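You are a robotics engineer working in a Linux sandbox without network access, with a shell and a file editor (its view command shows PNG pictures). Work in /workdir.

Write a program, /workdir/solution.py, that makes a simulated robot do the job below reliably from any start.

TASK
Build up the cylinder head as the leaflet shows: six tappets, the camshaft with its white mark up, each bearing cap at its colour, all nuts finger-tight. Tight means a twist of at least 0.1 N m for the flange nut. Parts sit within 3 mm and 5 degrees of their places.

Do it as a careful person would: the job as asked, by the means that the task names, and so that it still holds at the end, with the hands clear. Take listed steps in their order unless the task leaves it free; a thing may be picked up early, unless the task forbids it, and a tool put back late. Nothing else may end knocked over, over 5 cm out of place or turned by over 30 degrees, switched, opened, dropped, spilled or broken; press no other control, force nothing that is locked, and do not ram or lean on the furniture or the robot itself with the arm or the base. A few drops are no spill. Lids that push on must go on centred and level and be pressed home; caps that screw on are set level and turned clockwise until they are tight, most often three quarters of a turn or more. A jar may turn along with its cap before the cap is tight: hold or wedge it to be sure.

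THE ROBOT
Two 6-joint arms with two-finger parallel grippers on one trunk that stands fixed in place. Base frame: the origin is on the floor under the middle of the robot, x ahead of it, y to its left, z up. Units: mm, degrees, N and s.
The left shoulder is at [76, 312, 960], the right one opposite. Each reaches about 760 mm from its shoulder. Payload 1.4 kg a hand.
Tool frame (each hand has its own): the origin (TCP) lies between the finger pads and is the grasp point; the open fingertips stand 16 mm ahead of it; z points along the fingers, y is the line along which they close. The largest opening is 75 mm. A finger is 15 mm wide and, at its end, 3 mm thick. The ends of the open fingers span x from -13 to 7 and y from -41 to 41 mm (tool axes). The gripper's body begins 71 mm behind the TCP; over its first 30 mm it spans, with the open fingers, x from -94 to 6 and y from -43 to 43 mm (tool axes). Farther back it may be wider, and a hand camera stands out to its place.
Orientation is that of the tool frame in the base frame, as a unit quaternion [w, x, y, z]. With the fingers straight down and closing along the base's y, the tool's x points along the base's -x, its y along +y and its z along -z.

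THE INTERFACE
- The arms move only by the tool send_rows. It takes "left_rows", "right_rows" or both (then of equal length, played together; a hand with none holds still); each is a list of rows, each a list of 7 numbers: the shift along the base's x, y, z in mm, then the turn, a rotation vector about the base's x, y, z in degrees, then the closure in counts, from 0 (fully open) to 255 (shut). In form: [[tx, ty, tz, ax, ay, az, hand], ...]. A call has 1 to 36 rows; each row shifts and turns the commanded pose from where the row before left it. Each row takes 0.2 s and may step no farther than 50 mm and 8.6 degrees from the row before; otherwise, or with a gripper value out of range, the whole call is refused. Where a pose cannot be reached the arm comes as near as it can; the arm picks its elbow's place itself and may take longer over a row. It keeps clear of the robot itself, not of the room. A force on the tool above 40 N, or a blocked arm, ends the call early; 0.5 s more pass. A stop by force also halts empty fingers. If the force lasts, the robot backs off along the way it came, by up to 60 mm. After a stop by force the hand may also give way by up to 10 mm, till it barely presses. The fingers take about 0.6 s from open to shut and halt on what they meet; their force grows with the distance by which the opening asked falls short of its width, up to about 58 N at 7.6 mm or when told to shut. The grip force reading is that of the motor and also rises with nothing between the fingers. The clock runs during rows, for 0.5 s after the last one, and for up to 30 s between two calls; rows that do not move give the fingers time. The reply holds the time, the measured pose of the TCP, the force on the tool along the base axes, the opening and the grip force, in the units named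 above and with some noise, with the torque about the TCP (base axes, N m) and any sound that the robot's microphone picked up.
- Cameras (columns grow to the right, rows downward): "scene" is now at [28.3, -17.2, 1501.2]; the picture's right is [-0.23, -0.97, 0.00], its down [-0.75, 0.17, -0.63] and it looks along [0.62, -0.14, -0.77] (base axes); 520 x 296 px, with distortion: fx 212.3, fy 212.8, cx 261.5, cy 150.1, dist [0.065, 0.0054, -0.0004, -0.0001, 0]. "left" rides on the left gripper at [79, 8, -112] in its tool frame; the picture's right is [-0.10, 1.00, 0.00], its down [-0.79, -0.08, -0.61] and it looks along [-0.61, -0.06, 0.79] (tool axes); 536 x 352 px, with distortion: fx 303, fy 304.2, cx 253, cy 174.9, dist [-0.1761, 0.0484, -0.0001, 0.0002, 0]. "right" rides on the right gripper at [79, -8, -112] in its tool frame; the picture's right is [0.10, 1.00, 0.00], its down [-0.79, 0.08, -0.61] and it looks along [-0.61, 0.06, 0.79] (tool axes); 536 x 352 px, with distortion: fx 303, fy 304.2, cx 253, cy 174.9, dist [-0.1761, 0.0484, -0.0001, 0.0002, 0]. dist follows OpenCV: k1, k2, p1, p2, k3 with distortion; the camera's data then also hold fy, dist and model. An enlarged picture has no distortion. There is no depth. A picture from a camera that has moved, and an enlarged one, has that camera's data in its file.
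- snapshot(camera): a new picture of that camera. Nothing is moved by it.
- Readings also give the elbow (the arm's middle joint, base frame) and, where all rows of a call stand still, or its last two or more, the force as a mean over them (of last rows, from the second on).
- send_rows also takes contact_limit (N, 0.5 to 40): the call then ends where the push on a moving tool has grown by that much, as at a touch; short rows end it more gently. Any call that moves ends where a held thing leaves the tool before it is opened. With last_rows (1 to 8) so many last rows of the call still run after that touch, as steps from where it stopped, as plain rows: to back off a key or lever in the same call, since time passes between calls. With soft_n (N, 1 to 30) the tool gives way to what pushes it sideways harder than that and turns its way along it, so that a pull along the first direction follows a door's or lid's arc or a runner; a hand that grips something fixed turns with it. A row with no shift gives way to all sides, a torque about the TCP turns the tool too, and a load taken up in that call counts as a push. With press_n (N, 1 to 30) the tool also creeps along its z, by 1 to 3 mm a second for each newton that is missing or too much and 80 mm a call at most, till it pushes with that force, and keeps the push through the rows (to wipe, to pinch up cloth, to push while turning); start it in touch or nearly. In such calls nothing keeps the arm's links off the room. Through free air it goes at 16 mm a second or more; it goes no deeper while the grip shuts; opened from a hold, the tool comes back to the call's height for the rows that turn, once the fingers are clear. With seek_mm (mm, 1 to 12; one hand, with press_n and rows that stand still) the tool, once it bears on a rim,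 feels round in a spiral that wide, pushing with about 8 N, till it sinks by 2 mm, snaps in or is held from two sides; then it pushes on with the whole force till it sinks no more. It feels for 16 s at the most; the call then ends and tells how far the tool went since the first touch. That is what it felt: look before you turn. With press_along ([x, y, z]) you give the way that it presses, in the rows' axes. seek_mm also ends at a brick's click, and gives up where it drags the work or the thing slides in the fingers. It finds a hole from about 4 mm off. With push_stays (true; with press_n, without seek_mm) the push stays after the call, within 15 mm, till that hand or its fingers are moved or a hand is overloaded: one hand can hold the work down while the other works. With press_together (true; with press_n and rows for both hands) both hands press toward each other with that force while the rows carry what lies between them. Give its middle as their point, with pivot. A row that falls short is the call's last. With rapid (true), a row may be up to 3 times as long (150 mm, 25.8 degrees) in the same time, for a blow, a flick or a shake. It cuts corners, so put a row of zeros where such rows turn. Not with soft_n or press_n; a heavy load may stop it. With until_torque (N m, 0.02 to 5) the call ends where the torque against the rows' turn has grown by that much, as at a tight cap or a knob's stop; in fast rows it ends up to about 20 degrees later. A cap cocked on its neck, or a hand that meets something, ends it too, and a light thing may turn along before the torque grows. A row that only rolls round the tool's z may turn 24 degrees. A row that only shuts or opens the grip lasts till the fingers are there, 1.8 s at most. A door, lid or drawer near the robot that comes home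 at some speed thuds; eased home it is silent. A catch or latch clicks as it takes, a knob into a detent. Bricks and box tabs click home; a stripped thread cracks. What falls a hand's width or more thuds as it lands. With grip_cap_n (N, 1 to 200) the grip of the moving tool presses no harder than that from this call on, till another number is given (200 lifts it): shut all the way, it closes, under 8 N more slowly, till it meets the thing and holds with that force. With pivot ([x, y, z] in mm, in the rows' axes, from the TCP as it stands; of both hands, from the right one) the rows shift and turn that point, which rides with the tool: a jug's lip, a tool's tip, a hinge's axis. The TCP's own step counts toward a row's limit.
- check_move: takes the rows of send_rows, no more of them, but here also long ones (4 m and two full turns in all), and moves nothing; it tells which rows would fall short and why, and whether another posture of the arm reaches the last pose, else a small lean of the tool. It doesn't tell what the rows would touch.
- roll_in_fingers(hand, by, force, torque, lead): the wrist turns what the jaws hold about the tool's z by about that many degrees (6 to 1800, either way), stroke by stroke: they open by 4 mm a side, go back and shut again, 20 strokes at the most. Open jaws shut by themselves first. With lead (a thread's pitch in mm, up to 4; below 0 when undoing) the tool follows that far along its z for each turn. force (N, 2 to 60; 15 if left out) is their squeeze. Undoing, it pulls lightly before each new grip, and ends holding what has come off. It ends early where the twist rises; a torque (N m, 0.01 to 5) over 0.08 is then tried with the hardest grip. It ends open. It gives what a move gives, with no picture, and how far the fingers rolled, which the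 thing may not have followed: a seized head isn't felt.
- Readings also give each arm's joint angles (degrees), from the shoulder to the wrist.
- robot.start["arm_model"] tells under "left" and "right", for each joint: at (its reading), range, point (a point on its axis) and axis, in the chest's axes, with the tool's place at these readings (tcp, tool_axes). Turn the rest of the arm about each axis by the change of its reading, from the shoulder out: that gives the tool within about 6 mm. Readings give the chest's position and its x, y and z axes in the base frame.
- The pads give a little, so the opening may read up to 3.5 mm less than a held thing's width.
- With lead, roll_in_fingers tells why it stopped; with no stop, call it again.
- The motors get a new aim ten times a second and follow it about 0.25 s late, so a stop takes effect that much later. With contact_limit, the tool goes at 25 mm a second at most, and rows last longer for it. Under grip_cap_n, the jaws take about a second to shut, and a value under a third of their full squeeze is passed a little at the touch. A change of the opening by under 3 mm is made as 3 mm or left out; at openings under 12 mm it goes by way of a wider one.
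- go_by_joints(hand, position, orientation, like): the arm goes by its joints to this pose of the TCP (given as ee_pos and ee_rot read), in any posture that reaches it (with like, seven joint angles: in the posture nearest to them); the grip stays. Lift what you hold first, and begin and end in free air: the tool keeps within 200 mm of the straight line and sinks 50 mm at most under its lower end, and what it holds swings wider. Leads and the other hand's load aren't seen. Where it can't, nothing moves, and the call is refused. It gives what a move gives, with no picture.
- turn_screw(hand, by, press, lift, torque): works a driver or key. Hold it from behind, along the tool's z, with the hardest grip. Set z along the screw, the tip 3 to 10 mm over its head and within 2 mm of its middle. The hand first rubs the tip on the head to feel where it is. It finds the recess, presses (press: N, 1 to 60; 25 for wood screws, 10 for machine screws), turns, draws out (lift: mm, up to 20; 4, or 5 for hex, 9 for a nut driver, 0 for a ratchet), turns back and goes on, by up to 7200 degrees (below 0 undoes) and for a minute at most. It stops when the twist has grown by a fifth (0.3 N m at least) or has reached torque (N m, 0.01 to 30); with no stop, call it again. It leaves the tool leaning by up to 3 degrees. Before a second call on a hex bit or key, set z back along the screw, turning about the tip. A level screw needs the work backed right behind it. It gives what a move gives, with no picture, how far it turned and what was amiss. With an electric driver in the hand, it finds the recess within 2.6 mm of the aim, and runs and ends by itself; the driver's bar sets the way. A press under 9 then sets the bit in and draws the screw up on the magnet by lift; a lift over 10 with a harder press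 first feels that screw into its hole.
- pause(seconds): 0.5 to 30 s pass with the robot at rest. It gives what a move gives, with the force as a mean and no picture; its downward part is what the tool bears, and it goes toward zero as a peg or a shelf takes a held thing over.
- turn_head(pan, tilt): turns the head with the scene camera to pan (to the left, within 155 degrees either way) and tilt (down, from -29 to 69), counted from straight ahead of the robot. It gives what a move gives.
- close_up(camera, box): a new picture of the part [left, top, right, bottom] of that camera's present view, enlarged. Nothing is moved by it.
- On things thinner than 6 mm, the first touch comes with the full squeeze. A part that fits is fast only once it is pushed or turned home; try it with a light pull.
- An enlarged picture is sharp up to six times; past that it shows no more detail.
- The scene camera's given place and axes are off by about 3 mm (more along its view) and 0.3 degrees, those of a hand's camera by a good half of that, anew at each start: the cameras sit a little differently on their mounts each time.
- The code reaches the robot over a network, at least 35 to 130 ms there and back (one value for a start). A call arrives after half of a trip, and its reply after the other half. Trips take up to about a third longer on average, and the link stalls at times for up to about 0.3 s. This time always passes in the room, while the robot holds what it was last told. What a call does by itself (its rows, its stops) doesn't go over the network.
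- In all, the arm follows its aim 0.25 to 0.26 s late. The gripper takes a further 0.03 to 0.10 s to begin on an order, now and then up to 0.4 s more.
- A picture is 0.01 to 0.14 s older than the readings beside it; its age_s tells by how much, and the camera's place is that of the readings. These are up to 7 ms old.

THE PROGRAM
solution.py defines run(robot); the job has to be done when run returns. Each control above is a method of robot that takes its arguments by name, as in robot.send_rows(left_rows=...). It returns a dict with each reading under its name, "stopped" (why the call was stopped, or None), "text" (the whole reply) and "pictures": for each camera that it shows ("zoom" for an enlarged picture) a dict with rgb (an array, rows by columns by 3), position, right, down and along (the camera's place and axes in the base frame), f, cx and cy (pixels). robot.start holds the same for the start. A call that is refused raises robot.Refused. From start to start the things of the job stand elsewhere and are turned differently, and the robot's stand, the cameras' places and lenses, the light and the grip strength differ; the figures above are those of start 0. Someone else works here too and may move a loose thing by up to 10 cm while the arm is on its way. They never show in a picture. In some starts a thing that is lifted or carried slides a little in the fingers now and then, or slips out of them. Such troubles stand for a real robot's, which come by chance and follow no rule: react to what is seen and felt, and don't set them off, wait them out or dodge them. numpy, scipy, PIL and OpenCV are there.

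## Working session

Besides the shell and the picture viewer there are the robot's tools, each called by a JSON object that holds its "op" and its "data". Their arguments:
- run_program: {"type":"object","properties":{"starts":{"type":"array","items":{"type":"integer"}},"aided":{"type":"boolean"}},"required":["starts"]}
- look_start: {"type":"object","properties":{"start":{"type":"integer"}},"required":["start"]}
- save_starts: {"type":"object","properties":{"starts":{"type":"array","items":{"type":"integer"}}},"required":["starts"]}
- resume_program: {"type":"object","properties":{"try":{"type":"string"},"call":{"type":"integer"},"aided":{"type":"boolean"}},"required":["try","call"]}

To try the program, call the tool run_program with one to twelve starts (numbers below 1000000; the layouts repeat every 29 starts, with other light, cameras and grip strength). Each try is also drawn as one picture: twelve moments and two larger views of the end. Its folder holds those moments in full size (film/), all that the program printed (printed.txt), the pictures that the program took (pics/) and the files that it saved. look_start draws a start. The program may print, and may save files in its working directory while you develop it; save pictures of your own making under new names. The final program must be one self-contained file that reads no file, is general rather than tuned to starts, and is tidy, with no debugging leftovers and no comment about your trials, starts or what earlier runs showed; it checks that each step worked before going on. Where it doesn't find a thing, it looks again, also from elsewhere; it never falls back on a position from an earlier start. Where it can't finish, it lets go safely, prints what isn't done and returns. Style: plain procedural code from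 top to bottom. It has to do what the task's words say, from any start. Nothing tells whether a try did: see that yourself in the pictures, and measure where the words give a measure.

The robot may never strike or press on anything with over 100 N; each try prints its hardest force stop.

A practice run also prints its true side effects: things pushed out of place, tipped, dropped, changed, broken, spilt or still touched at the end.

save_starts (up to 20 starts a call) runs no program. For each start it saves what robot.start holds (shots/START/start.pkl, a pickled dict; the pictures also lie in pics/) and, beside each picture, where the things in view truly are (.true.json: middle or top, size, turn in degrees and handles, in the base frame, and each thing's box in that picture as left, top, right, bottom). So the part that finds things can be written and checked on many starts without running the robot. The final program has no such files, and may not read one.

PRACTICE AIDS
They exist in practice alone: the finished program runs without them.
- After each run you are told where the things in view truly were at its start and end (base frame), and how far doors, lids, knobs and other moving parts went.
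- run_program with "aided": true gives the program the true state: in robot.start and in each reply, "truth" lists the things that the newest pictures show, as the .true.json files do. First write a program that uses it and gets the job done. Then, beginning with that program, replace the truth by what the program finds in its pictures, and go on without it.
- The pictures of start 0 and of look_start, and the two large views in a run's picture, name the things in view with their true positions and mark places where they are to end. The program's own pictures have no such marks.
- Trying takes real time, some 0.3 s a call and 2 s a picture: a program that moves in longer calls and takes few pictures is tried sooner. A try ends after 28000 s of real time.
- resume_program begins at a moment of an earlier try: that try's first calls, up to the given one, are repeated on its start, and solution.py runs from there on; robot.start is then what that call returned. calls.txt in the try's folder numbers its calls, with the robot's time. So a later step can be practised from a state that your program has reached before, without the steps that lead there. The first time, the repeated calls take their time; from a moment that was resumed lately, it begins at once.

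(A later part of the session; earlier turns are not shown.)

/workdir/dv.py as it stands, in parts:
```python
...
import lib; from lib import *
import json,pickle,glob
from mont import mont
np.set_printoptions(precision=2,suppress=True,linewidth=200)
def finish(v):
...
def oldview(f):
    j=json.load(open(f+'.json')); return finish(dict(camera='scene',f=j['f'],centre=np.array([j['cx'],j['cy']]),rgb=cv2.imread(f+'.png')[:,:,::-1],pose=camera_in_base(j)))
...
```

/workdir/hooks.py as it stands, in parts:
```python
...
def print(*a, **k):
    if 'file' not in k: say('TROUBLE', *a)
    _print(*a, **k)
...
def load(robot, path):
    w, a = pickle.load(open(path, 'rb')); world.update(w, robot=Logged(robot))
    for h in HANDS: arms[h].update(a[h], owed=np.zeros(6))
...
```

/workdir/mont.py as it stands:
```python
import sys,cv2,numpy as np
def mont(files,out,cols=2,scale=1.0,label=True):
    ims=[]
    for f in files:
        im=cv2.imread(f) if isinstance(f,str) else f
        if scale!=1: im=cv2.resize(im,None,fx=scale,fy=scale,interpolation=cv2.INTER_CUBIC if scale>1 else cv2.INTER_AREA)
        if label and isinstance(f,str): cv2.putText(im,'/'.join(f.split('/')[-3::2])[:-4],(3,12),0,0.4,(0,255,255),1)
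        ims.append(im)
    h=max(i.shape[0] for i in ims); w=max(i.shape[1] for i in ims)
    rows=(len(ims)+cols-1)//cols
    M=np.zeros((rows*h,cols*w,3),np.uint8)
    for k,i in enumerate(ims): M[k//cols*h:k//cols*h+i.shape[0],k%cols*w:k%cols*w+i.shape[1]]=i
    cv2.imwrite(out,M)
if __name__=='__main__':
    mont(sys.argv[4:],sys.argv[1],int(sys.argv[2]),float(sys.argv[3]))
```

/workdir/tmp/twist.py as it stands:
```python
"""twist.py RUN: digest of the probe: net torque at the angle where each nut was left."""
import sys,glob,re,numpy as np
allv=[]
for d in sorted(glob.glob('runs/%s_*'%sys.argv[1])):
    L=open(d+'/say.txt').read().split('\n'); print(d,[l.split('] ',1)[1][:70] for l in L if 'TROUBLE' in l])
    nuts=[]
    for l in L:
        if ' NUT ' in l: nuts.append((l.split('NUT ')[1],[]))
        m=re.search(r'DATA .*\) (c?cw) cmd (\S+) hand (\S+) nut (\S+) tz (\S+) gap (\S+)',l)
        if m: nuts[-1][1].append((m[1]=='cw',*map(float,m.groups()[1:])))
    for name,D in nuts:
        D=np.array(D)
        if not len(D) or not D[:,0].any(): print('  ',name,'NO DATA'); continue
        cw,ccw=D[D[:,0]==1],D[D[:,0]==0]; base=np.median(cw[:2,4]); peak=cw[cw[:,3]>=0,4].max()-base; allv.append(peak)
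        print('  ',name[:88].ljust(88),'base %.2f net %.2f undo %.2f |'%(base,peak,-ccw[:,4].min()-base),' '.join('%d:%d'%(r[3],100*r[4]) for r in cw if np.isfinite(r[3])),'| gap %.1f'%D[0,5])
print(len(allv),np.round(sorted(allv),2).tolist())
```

```bash
cd /workdir; cmp solution.py lib.py && echo clean; cat tmp/roll070.py; cat tmp/ends.py; ls runs/076_start7016; ls runs/076_start7016/pics | tail -8; ls runs/076_start7016/film; for s in 7015 7016 7017 7018 7019 7020 7021 7023 7024; do tail -1 runs/076_start$s/calls.txt; done
```

```text
clean
from dv import *
import os
ims=[]
for s in range(5001,5013):
    fs=sorted(glob.glob(f'runs/070_start{s}/pics/*_zoom.png'),key=lambda f:int(os.path.basename(f).split('_')[0]))
    v=oldview(fs[-1][:-4]); world['parts']=[]
    best=max((find([v],head_model,g,spread(10,10,6,.3,.3,4),12) for g in head_guesses(v)),key=lambda r:r[2])
    H=best[0]
    world['parts']=[dict(name=c+' cap',kind='cap',state='fitted',pose=shift(0,y,26.3)) for c,y in BEARINGS.items()]+[dict(name='camshaft',kind='camshaft',state='fitted',pose=shift(0,0,26))]
    H,_,sh=fit([v],head_model,H,spread(10,10,6,.3,.3,4),H,(2,1.5,1,1))
    v['pose']=inv(H)@v['pose']
    fits=[fit([v],camshaft_model,shift(0,0,26)@spin(1,r),spread(.7,2,.7,.5,8,.5),blurs=(3,1.7,1,1)) for r in range(-20,21,4)]
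    T,C,sup=max(fits,key=lambda r:r[2]); off=step_between(shift(0,0,26),T)
    # the white patch alone: brightest match of the mark's top face over roll
    g=v['rgb'].min(2); sc=[]
    rolls=np.arange(-25,25.1,.25)
    face=np.array([(x,y,28.3) for x in np.linspace(-3.3,3.3,9) for y in np.linspace(136.5,141.5,5)])
    ring=np.array([(x,y,28.3) for x in (4.5,5.5) for y in np.linspace(136.5,141.5,5)])
    base=shift(T[:3,3])
    for r in rolls:
        P=base@spin(1,r); sc.append(sample(g[...,None].repeat(3,2),project(v,apply(P,face)))[:,0].mean()-.5*sample(g[...,None].repeat(3,2),project(v,apply(P,ring)))[:,0].mean())
    print(s,'head %.2f shaft %.2f'%(sh,sup),'off',off,'white patch roll %.1f'%rolls[np.argmax(sc)])
    im=cv2.resize((v['rgb'][:,:,::-1]*255).astype('u1'),None,fx=5,fy=5,interpolation=cv2.INTER_CUBIC)
    for r,col in ((0,(0,255,0)),):
        q=project(v,apply(base@spin(1,r),np.array([(-3.55,135.6,28.3),(3.55,135.6,28.3),(3.55,142.5,28.3),(-3.55,142.5,28.3)])))
        cv2.polylines(im,[((q+.5)*5*16-8).astype('i4')],True,col,1,cv2.LINE_AA,4)
    im=cv2.getRectSubPix(im,(240,300),tuple(((q.mean(0)+(0,12))*5).astype(float))); cv2.putText(im,str(s),(4,16),0,.5,(0,255,255),1); ims.append(im)
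mont(ims,'tmp/roll070.png',6)
import glob,cv2,numpy as np,os
ims=[]
for s in range(5001,5013):
    fs=sorted(glob.glob(f'runs/070_start{s}/pics/*_zoom.png'),key=lambda f:int(os.path.basename(f).split('_')[0]))
    im=cv2.imread(fs[-1]); print(s,fs[-1],im.shape)
    h,w=im.shape[:2]; sc=480/w; im=cv2.resize(im,(480,int(h*sc)),interpolation=cv2.INTER_AREA)
    c=np.zeros((340,480,3),'u1'); c[:min(340,im.shape[0])]=im[:340]
    cv2.putText(c,str(s),(4,18),0,.6,(0,255,255),2); ims.append(c)
cv2.imwrite('tmp/ends_070.png',np.vstack([np.hstack(ims[i:i+3]) for i in range(0,12,3)]))
calls.txt
film
film.png
pics
printed.txt
solution.py
991_zoom.json
991_zoom.png
992_zoom.json
992_zoom.png
995_zoom.json
995_zoom.png
997_zoom.json
997_zoom.png
00_0s.png
01_77s.png
02_137s.png
03_273s.png
04_421s.png
05_722s.png
06_896s.png
07_1242s.png
08_1530s.png
09_2088s.png
10_2449s.png
11_2771s.png
1629 3039.6 s go_by_joints
1494 2770.8 s go_by_joints
1627 2903.3 s go_by_joints
2177 3964.2 s go_by_joints
1629 3145.8 s go_by_joints
1552 3024.2 s go_by_joints
1580 2959.9 s go_by_joints
1779 3536.6 s go_by_joints
1623 3242.0 s go_by_joints
```

View /workdir/runs/076_start7022/film.png

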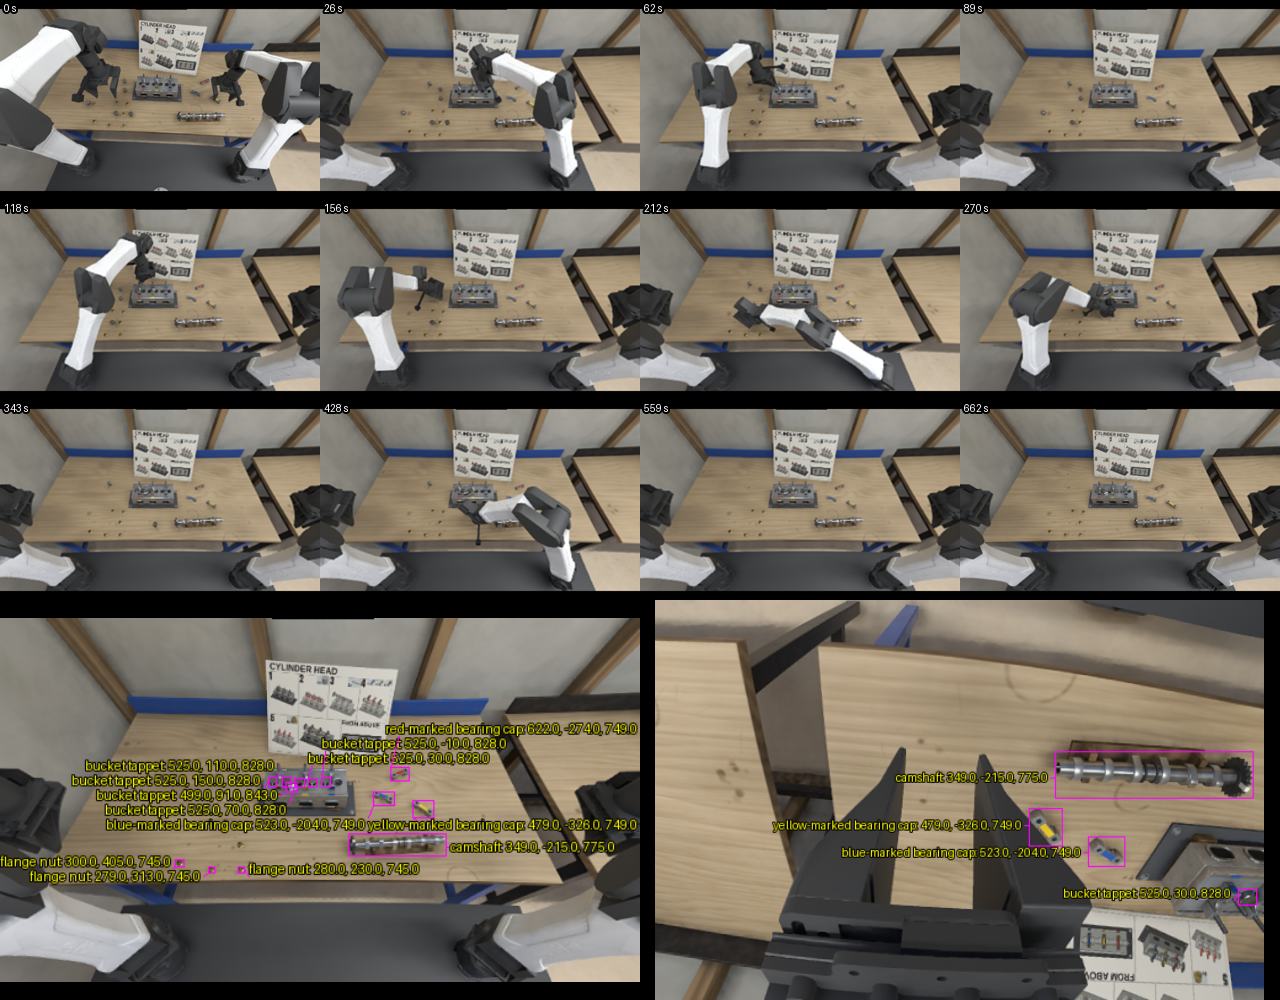

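```bash
cd /workdir; for d in runs/07[0-6]*; do echo $d $(stat -c %y $d/calls.txt | cut -c12-19) first $(ls -tr --time-style=+%T -l $d/pics 2>/dev/null | sed -n 2p | awk '{print $6}') calls $(wc -l < $d/calls.txt); done | grep -v "070_start50\(0[2-9]\|1[01]\)"; ls -l --time-style=+%T exp_u.py exp_w.py tmp/twist.py
cat > tmp/roll076.py <<'EOF'
import re
s=open('tmp/roll070.py').read()
s=s.replace("range(5001,5013)","(7015,7016,7017,7018,7019,7020,7021,7023,7024)").replace("070","076").replace("png',6)","png',5)")
s=s.replace("    v=oldview(fs[-1][:-4])","    import json\n    fs=[f for f in fs if json.load(open(f[:-4]+'.json'))['position'][2]>1400]; print(fs[-1])\n    v=oldview(fs[-1][:-4])")
exec(s)
EOF
cat runs/076_start7016/pics/997_zoom.json | head -c 600; echo; timeout 200 ./py tmp/roll076.py
```

```text
runs/070_start5001 00:00:00 first 00:00:00 calls 1124
runs/070_start5012 00:00:00 first 00:00:00 calls 1069
runs/071_start5012 00:00:00 first 00:00:00 calls 1107
runs/072_start5012 00:00:00 first 00:00:00 calls 1845
runs/073_start5012 00:00:00 first 00:00:00 calls 1618
runs/074_start6003 00:00:00 first 00:00:00 calls 2172
runs/074_start6006 00:00:00 first 00:00:00 calls 1898
runs/074_start6008 00:00:00 first 00:00:00 calls 1910
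runs/074_start6009 00:00:00 first 00:00:00 calls 1920
runs/074_start6018 00:00:00 first 00:00:00 calls 1937
runs/074_start6020 00:00:00 first 00:00:00 calls 1728
runs/074_start6025 00:00:00 first 00:00:00 calls 1922
runs/074_start6028 00:00:00 first 00:00:00 calls 1857
runs/075_start6032 00:00:00 first 00:00:00 calls 2244
runs/075_start6037 00:00:00 first 00:00:00 calls 2052
runs/075_start6045 00:00:00 first 00:00:00 calls 1807
runs/075_start6049 00:00:00 first 00:00:00 calls 1915
runs/075_start6054 00:00:00 first 00:00:00 calls 2046
runs/075_start6057 00:00:00 first 00:00:00 calls 1944
runs/076_start7015 00:00:00 first 00:00:00 calls 1629
runs/076_start7016 00:00:00 first 00:00:00 calls 1494
runs/076_start7017 00:00:00 first 00:00:00 calls 1627
runs/076_start7018 00:00:00 first 00:00:00 calls 2177
runs/076_start7019 00:00:00 first 00:00:00 calls 1629
runs/076_start7020 00:00:00 first 00:00:00 calls 1552
runs/076_start7021 00:00:00 first 00:00:00 calls 1580
runs/076_start7022 00:00:00 first 00:00:00 calls 472
runs/076_start7023 00:00:00 first 00:00:00 calls 1779
runs/076_start7024 00:00:00 first 00:00:00 calls 1623
-rw-r--r-- 1 agent agent 3587 01:30:12 exp_u.py
-rw-r--r-- 1 agent agent 3597 01:30:12 exp_w.py
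-rw-r--r-- 1 agent agent 1038 21:15:22 tmp/twist.py
{"position": [336.0, 278.5, 833.9], "right": [0.9864, -0.1633, 0.0225], "down": [-0.0996, -0.4812, 0.8709], "along": [-0.1314, -0.8613, -0.4909], "f": 1022.1, "cx": 276.7, "cy": 283.9, "age_s": 0.013}
runs/076_start7015/pics/1579_zoom.png
7015 head 0.63 shaft 0.62 off [ 0.45  0.01 -0.21  0.    0.83  0.06] white patch roll 0.5
runs/076_start7016/pics/1455_zoom.png
7016 head 0.65 shaft 0.61 off [ 0.15 -0.19 -0.01 -0.02 -0.13 -0.  ] white patch roll 0.2
runs/076_start7017/pics/1584_zoom.png
7017 head 0.61 shaft 0.66 off [ 0.46  0.07 -0.26  0.05 -0.38 -0.14] white patch roll 0.0
runs/076_start7018/pics/2127_zoom.png
7018 head 0.64 shaft 0.64 off [ 0.47 -0.03 -0.24 -0.09 -0.5  -0.11] white patch roll -0.2
runs/076_start7019/pics/1588_zoom.png
7019 head 0.63 shaft 0.66 off [ 0.65 -0.08 -0.25 -0.09 -0.47 -0.16] white patch roll -0.2
runs/076_start7020/pics/1513_zoom.png
7020 head 0.59 shaft 0.61 off [ 0.28 -0.2  -0.09 -0.21  0.15 -0.12] white patch roll 0.8
runs/076_start7021/pics/1524_zoom.png
7021 head 0.63 shaft 0.65 off [ 0.04 -0.41  0.12 -0.14 -0.09 -0.07] white patch roll 0.2
runs/076_start7023/pics/1737_zoom.png
7023 head 0.60 shaft 0.61 off [ 0.12 -0.39  0.07 -0.15 -0.41 -0.04] white patch roll -0.5
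runs/076_start7024/pics/1575_zoom.png
7024 head 0.61 shaft 0.63 off [ 0.53 -0.28 -0.03 -0.12 -0.24 -0.07] white patch roll -0.5
```

```bash
cd /workdir; cat > tmp/ends076.py <<'EOF'
from dv import *
import os, json
def scenes(s):
    fs=sorted(glob.glob(f'runs/076_start{s}/pics/*_zoom.png'),key=lambda f:int(os.path.basename(f).split('_')[0]))
    return [f for f in fs if json.load(open(f[:-4]+'.json'))['position'][2]>1400]
def tile(f,label):
    im=cv2.imread(f); h,w=im.shape[:2]; im=cv2.resize(im,(480,int(h*480/w)),interpolation=cv2.INTER_AREA)
    c=np.zeros((320,480,3),'u1'); c[:min(320,im.shape[0])]=im[:320]; cv2.putText(c,label,(4,18),0,.6,(0,255,255),2); return c
S=(7015,7016,7017,7018,7019,7020,7021,7023,7024)
ims=[tile(scenes(s)[-1],str(s)) for s in S]
cv2.imwrite('tmp/ends_076.png',np.vstack([np.hstack(ims[i:i+3]) for i in range(0,9,3)]))
for s in (7017,7018,7023):
    fs=scenes(s); ref=json.load(open(fs[-1][:-4]+'.json'))
    fs=[f for f in fs if abs(json.load(open(f[:-4]+'.json'))['f']-ref['f'])<25 and cv2.imread(f).shape==cv2.imread(fs[-1]).shape]
    print(s,[int(os.path.basename(f).split('_')[0]) for f in fs])
EOF
timeout 100 ./py tmp/ends076.py
```

```text
7017 [6, 44, 87, 88, 124, 125, 193, 194, 230, 231, 294, 295, 354, 362, 404, 412, 445, 446, 477, 478, 507, 515, 547, 673, 674, 706, 856, 857, 890, 1039, 1040, 1068, 1217, 1218, 1248, 1397, 1398, 1448, 1584]
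7018 [6, 41, 80, 81, 134, 135, 189, 207, 208, 284, 402, 403, 471, 487, 488, 585, 659, 719, 734, 742, 782, 790, 847, 848, 916, 917, 951, 959, 989, 1131, 1132, 1167, 1334, 1335, 1365, 1555, 1556, 1588, 1734, 1735, 1767, 1917, 1918, 1977, 2127]
7023 [43, 81, 82, 106, 182, 200, 201, 237, 238, 302, 303, 345, 346, 371, 435, 464, 538, 546, 591, 599, 657, 658, 693, 694, 737, 745, 779, 929, 930, 961, 1101, 1102, 1135, 1287, 1288, 1323, 1406, 1407, 1441, 1579, 1580, 1631, 1737]
```

View /workdir/tmp/ends_076.png

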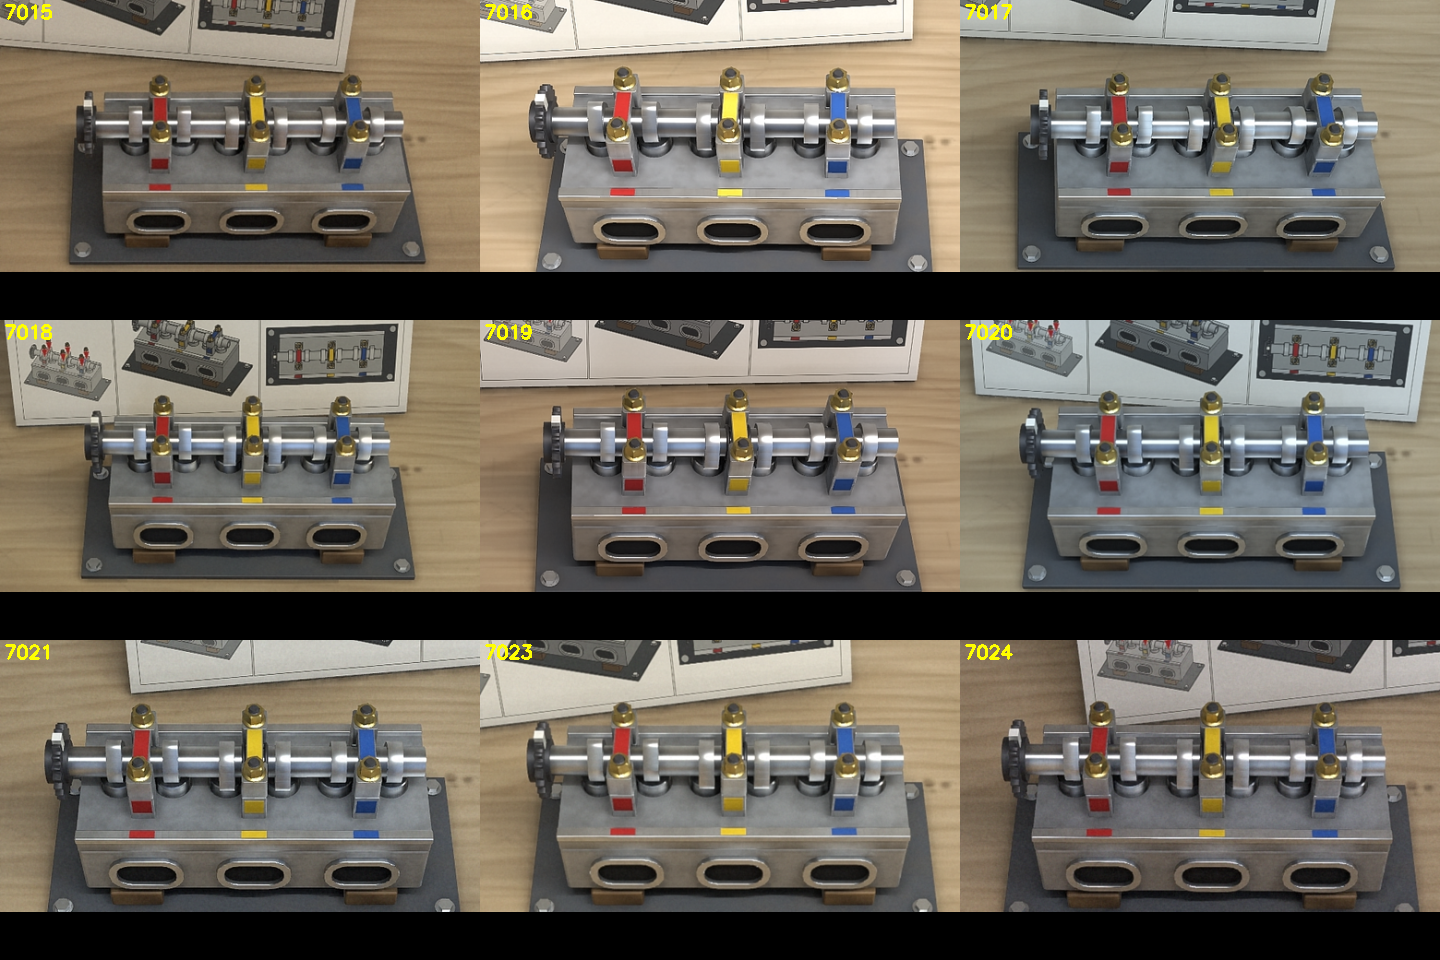

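```bash
cd /workdir; python3 - <<'EOF'
import cv2,glob,os,json,numpy as np
def tile(f,label):
    im=cv2.imread(f); h,w=im.shape[:2]; im=cv2.resize(im,(700,int(h*700/w)),interpolation=cv2.INTER_CUBIC)
    c=np.zeros((400,700,3),'u1'); c[:min(400,im.shape[0])]=im[:400]; cv2.putText(c,label,(4,18),0,.6,(0,255,255),2); return c
def pic(s,n): return [f for f in glob.glob(f'runs/076_start{s}/pics/*_zoom.png') if int(os.path.basename(f).split('_')[0])==n][0]
ref=cv2.imread(pic(7016,1455)).shape
fs=sorted(glob.glob('runs/076_start7022/pics/*_zoom.png'),key=lambda f:int(os.path.basename(f).split('_')[0]))
fs=[f for f in fs if json.load(open(f[:-4]+'.json'))['position'][2]>1400 and abs(cv2.imread(f).shape[0]/cv2.imread(f).shape[1]-ref[0]/ref[1])<.03 and json.load(open(f[:-4]+'.json'))['f']>1000]
print(fs[-8:])
ims=[tile(pic(7017,354),'7017'),tile(pic(7018,734),'7018'),tile(pic(7023,538),'7023'),tile(fs[0 if len(fs)<2 else -1],'7022')]
cv2.imwrite('tmp/taps_076.png',np.vstack([np.hstack(ims[:2]),np.hstack(ims[2:])]))
EOF
cmp solution.py lib.py && cmp solution.py runs/076_start7015/solution.py && echo "solution.py is the tried one"; grep -n -i "truth\|pickle\|open(\|start 0\|trial\|debug\|earlier run" solution.py; grep -n "^import\|^from" solution.py
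```

```text
['runs/076_start7022/pics/482_zoom.png', 'runs/076_start7022/pics/490_zoom.png', 'runs/076_start7022/pics/491_zoom.png', 'runs/076_start7022/pics/499_zoom.png', 'runs/076_start7022/pics/500_zoom.png', 'runs/076_start7022/pics/508_zoom.png', 'runs/076_start7022/pics/509_zoom.png', 'runs/076_start7022/pics/518_zoom.png']
solution.py is the tried one
6:import itertools
7:from collections import Counter
9:import cv2
10:import numpy as np
11:from scipy.spatial.transform import Rotation
```

View /workdir/tmp/taps_076.png

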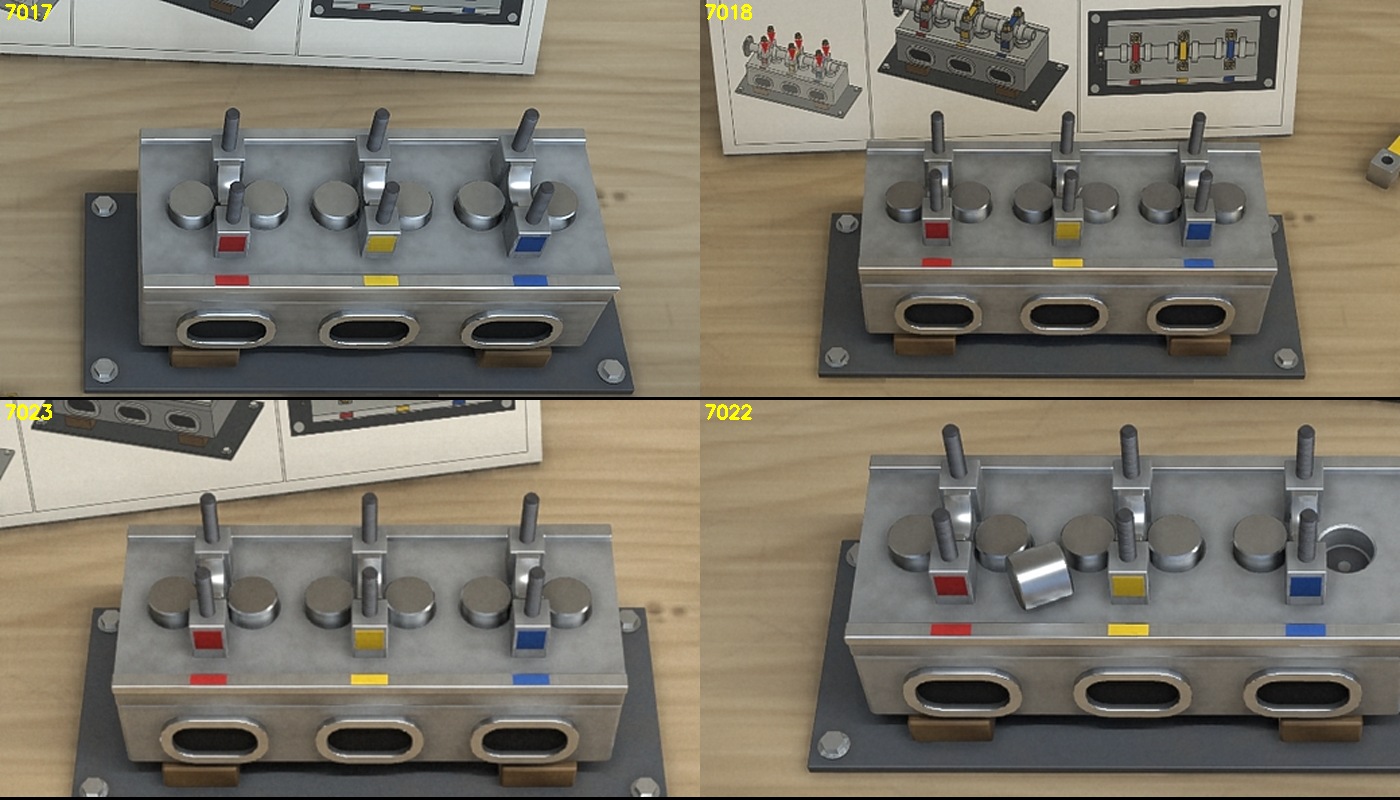

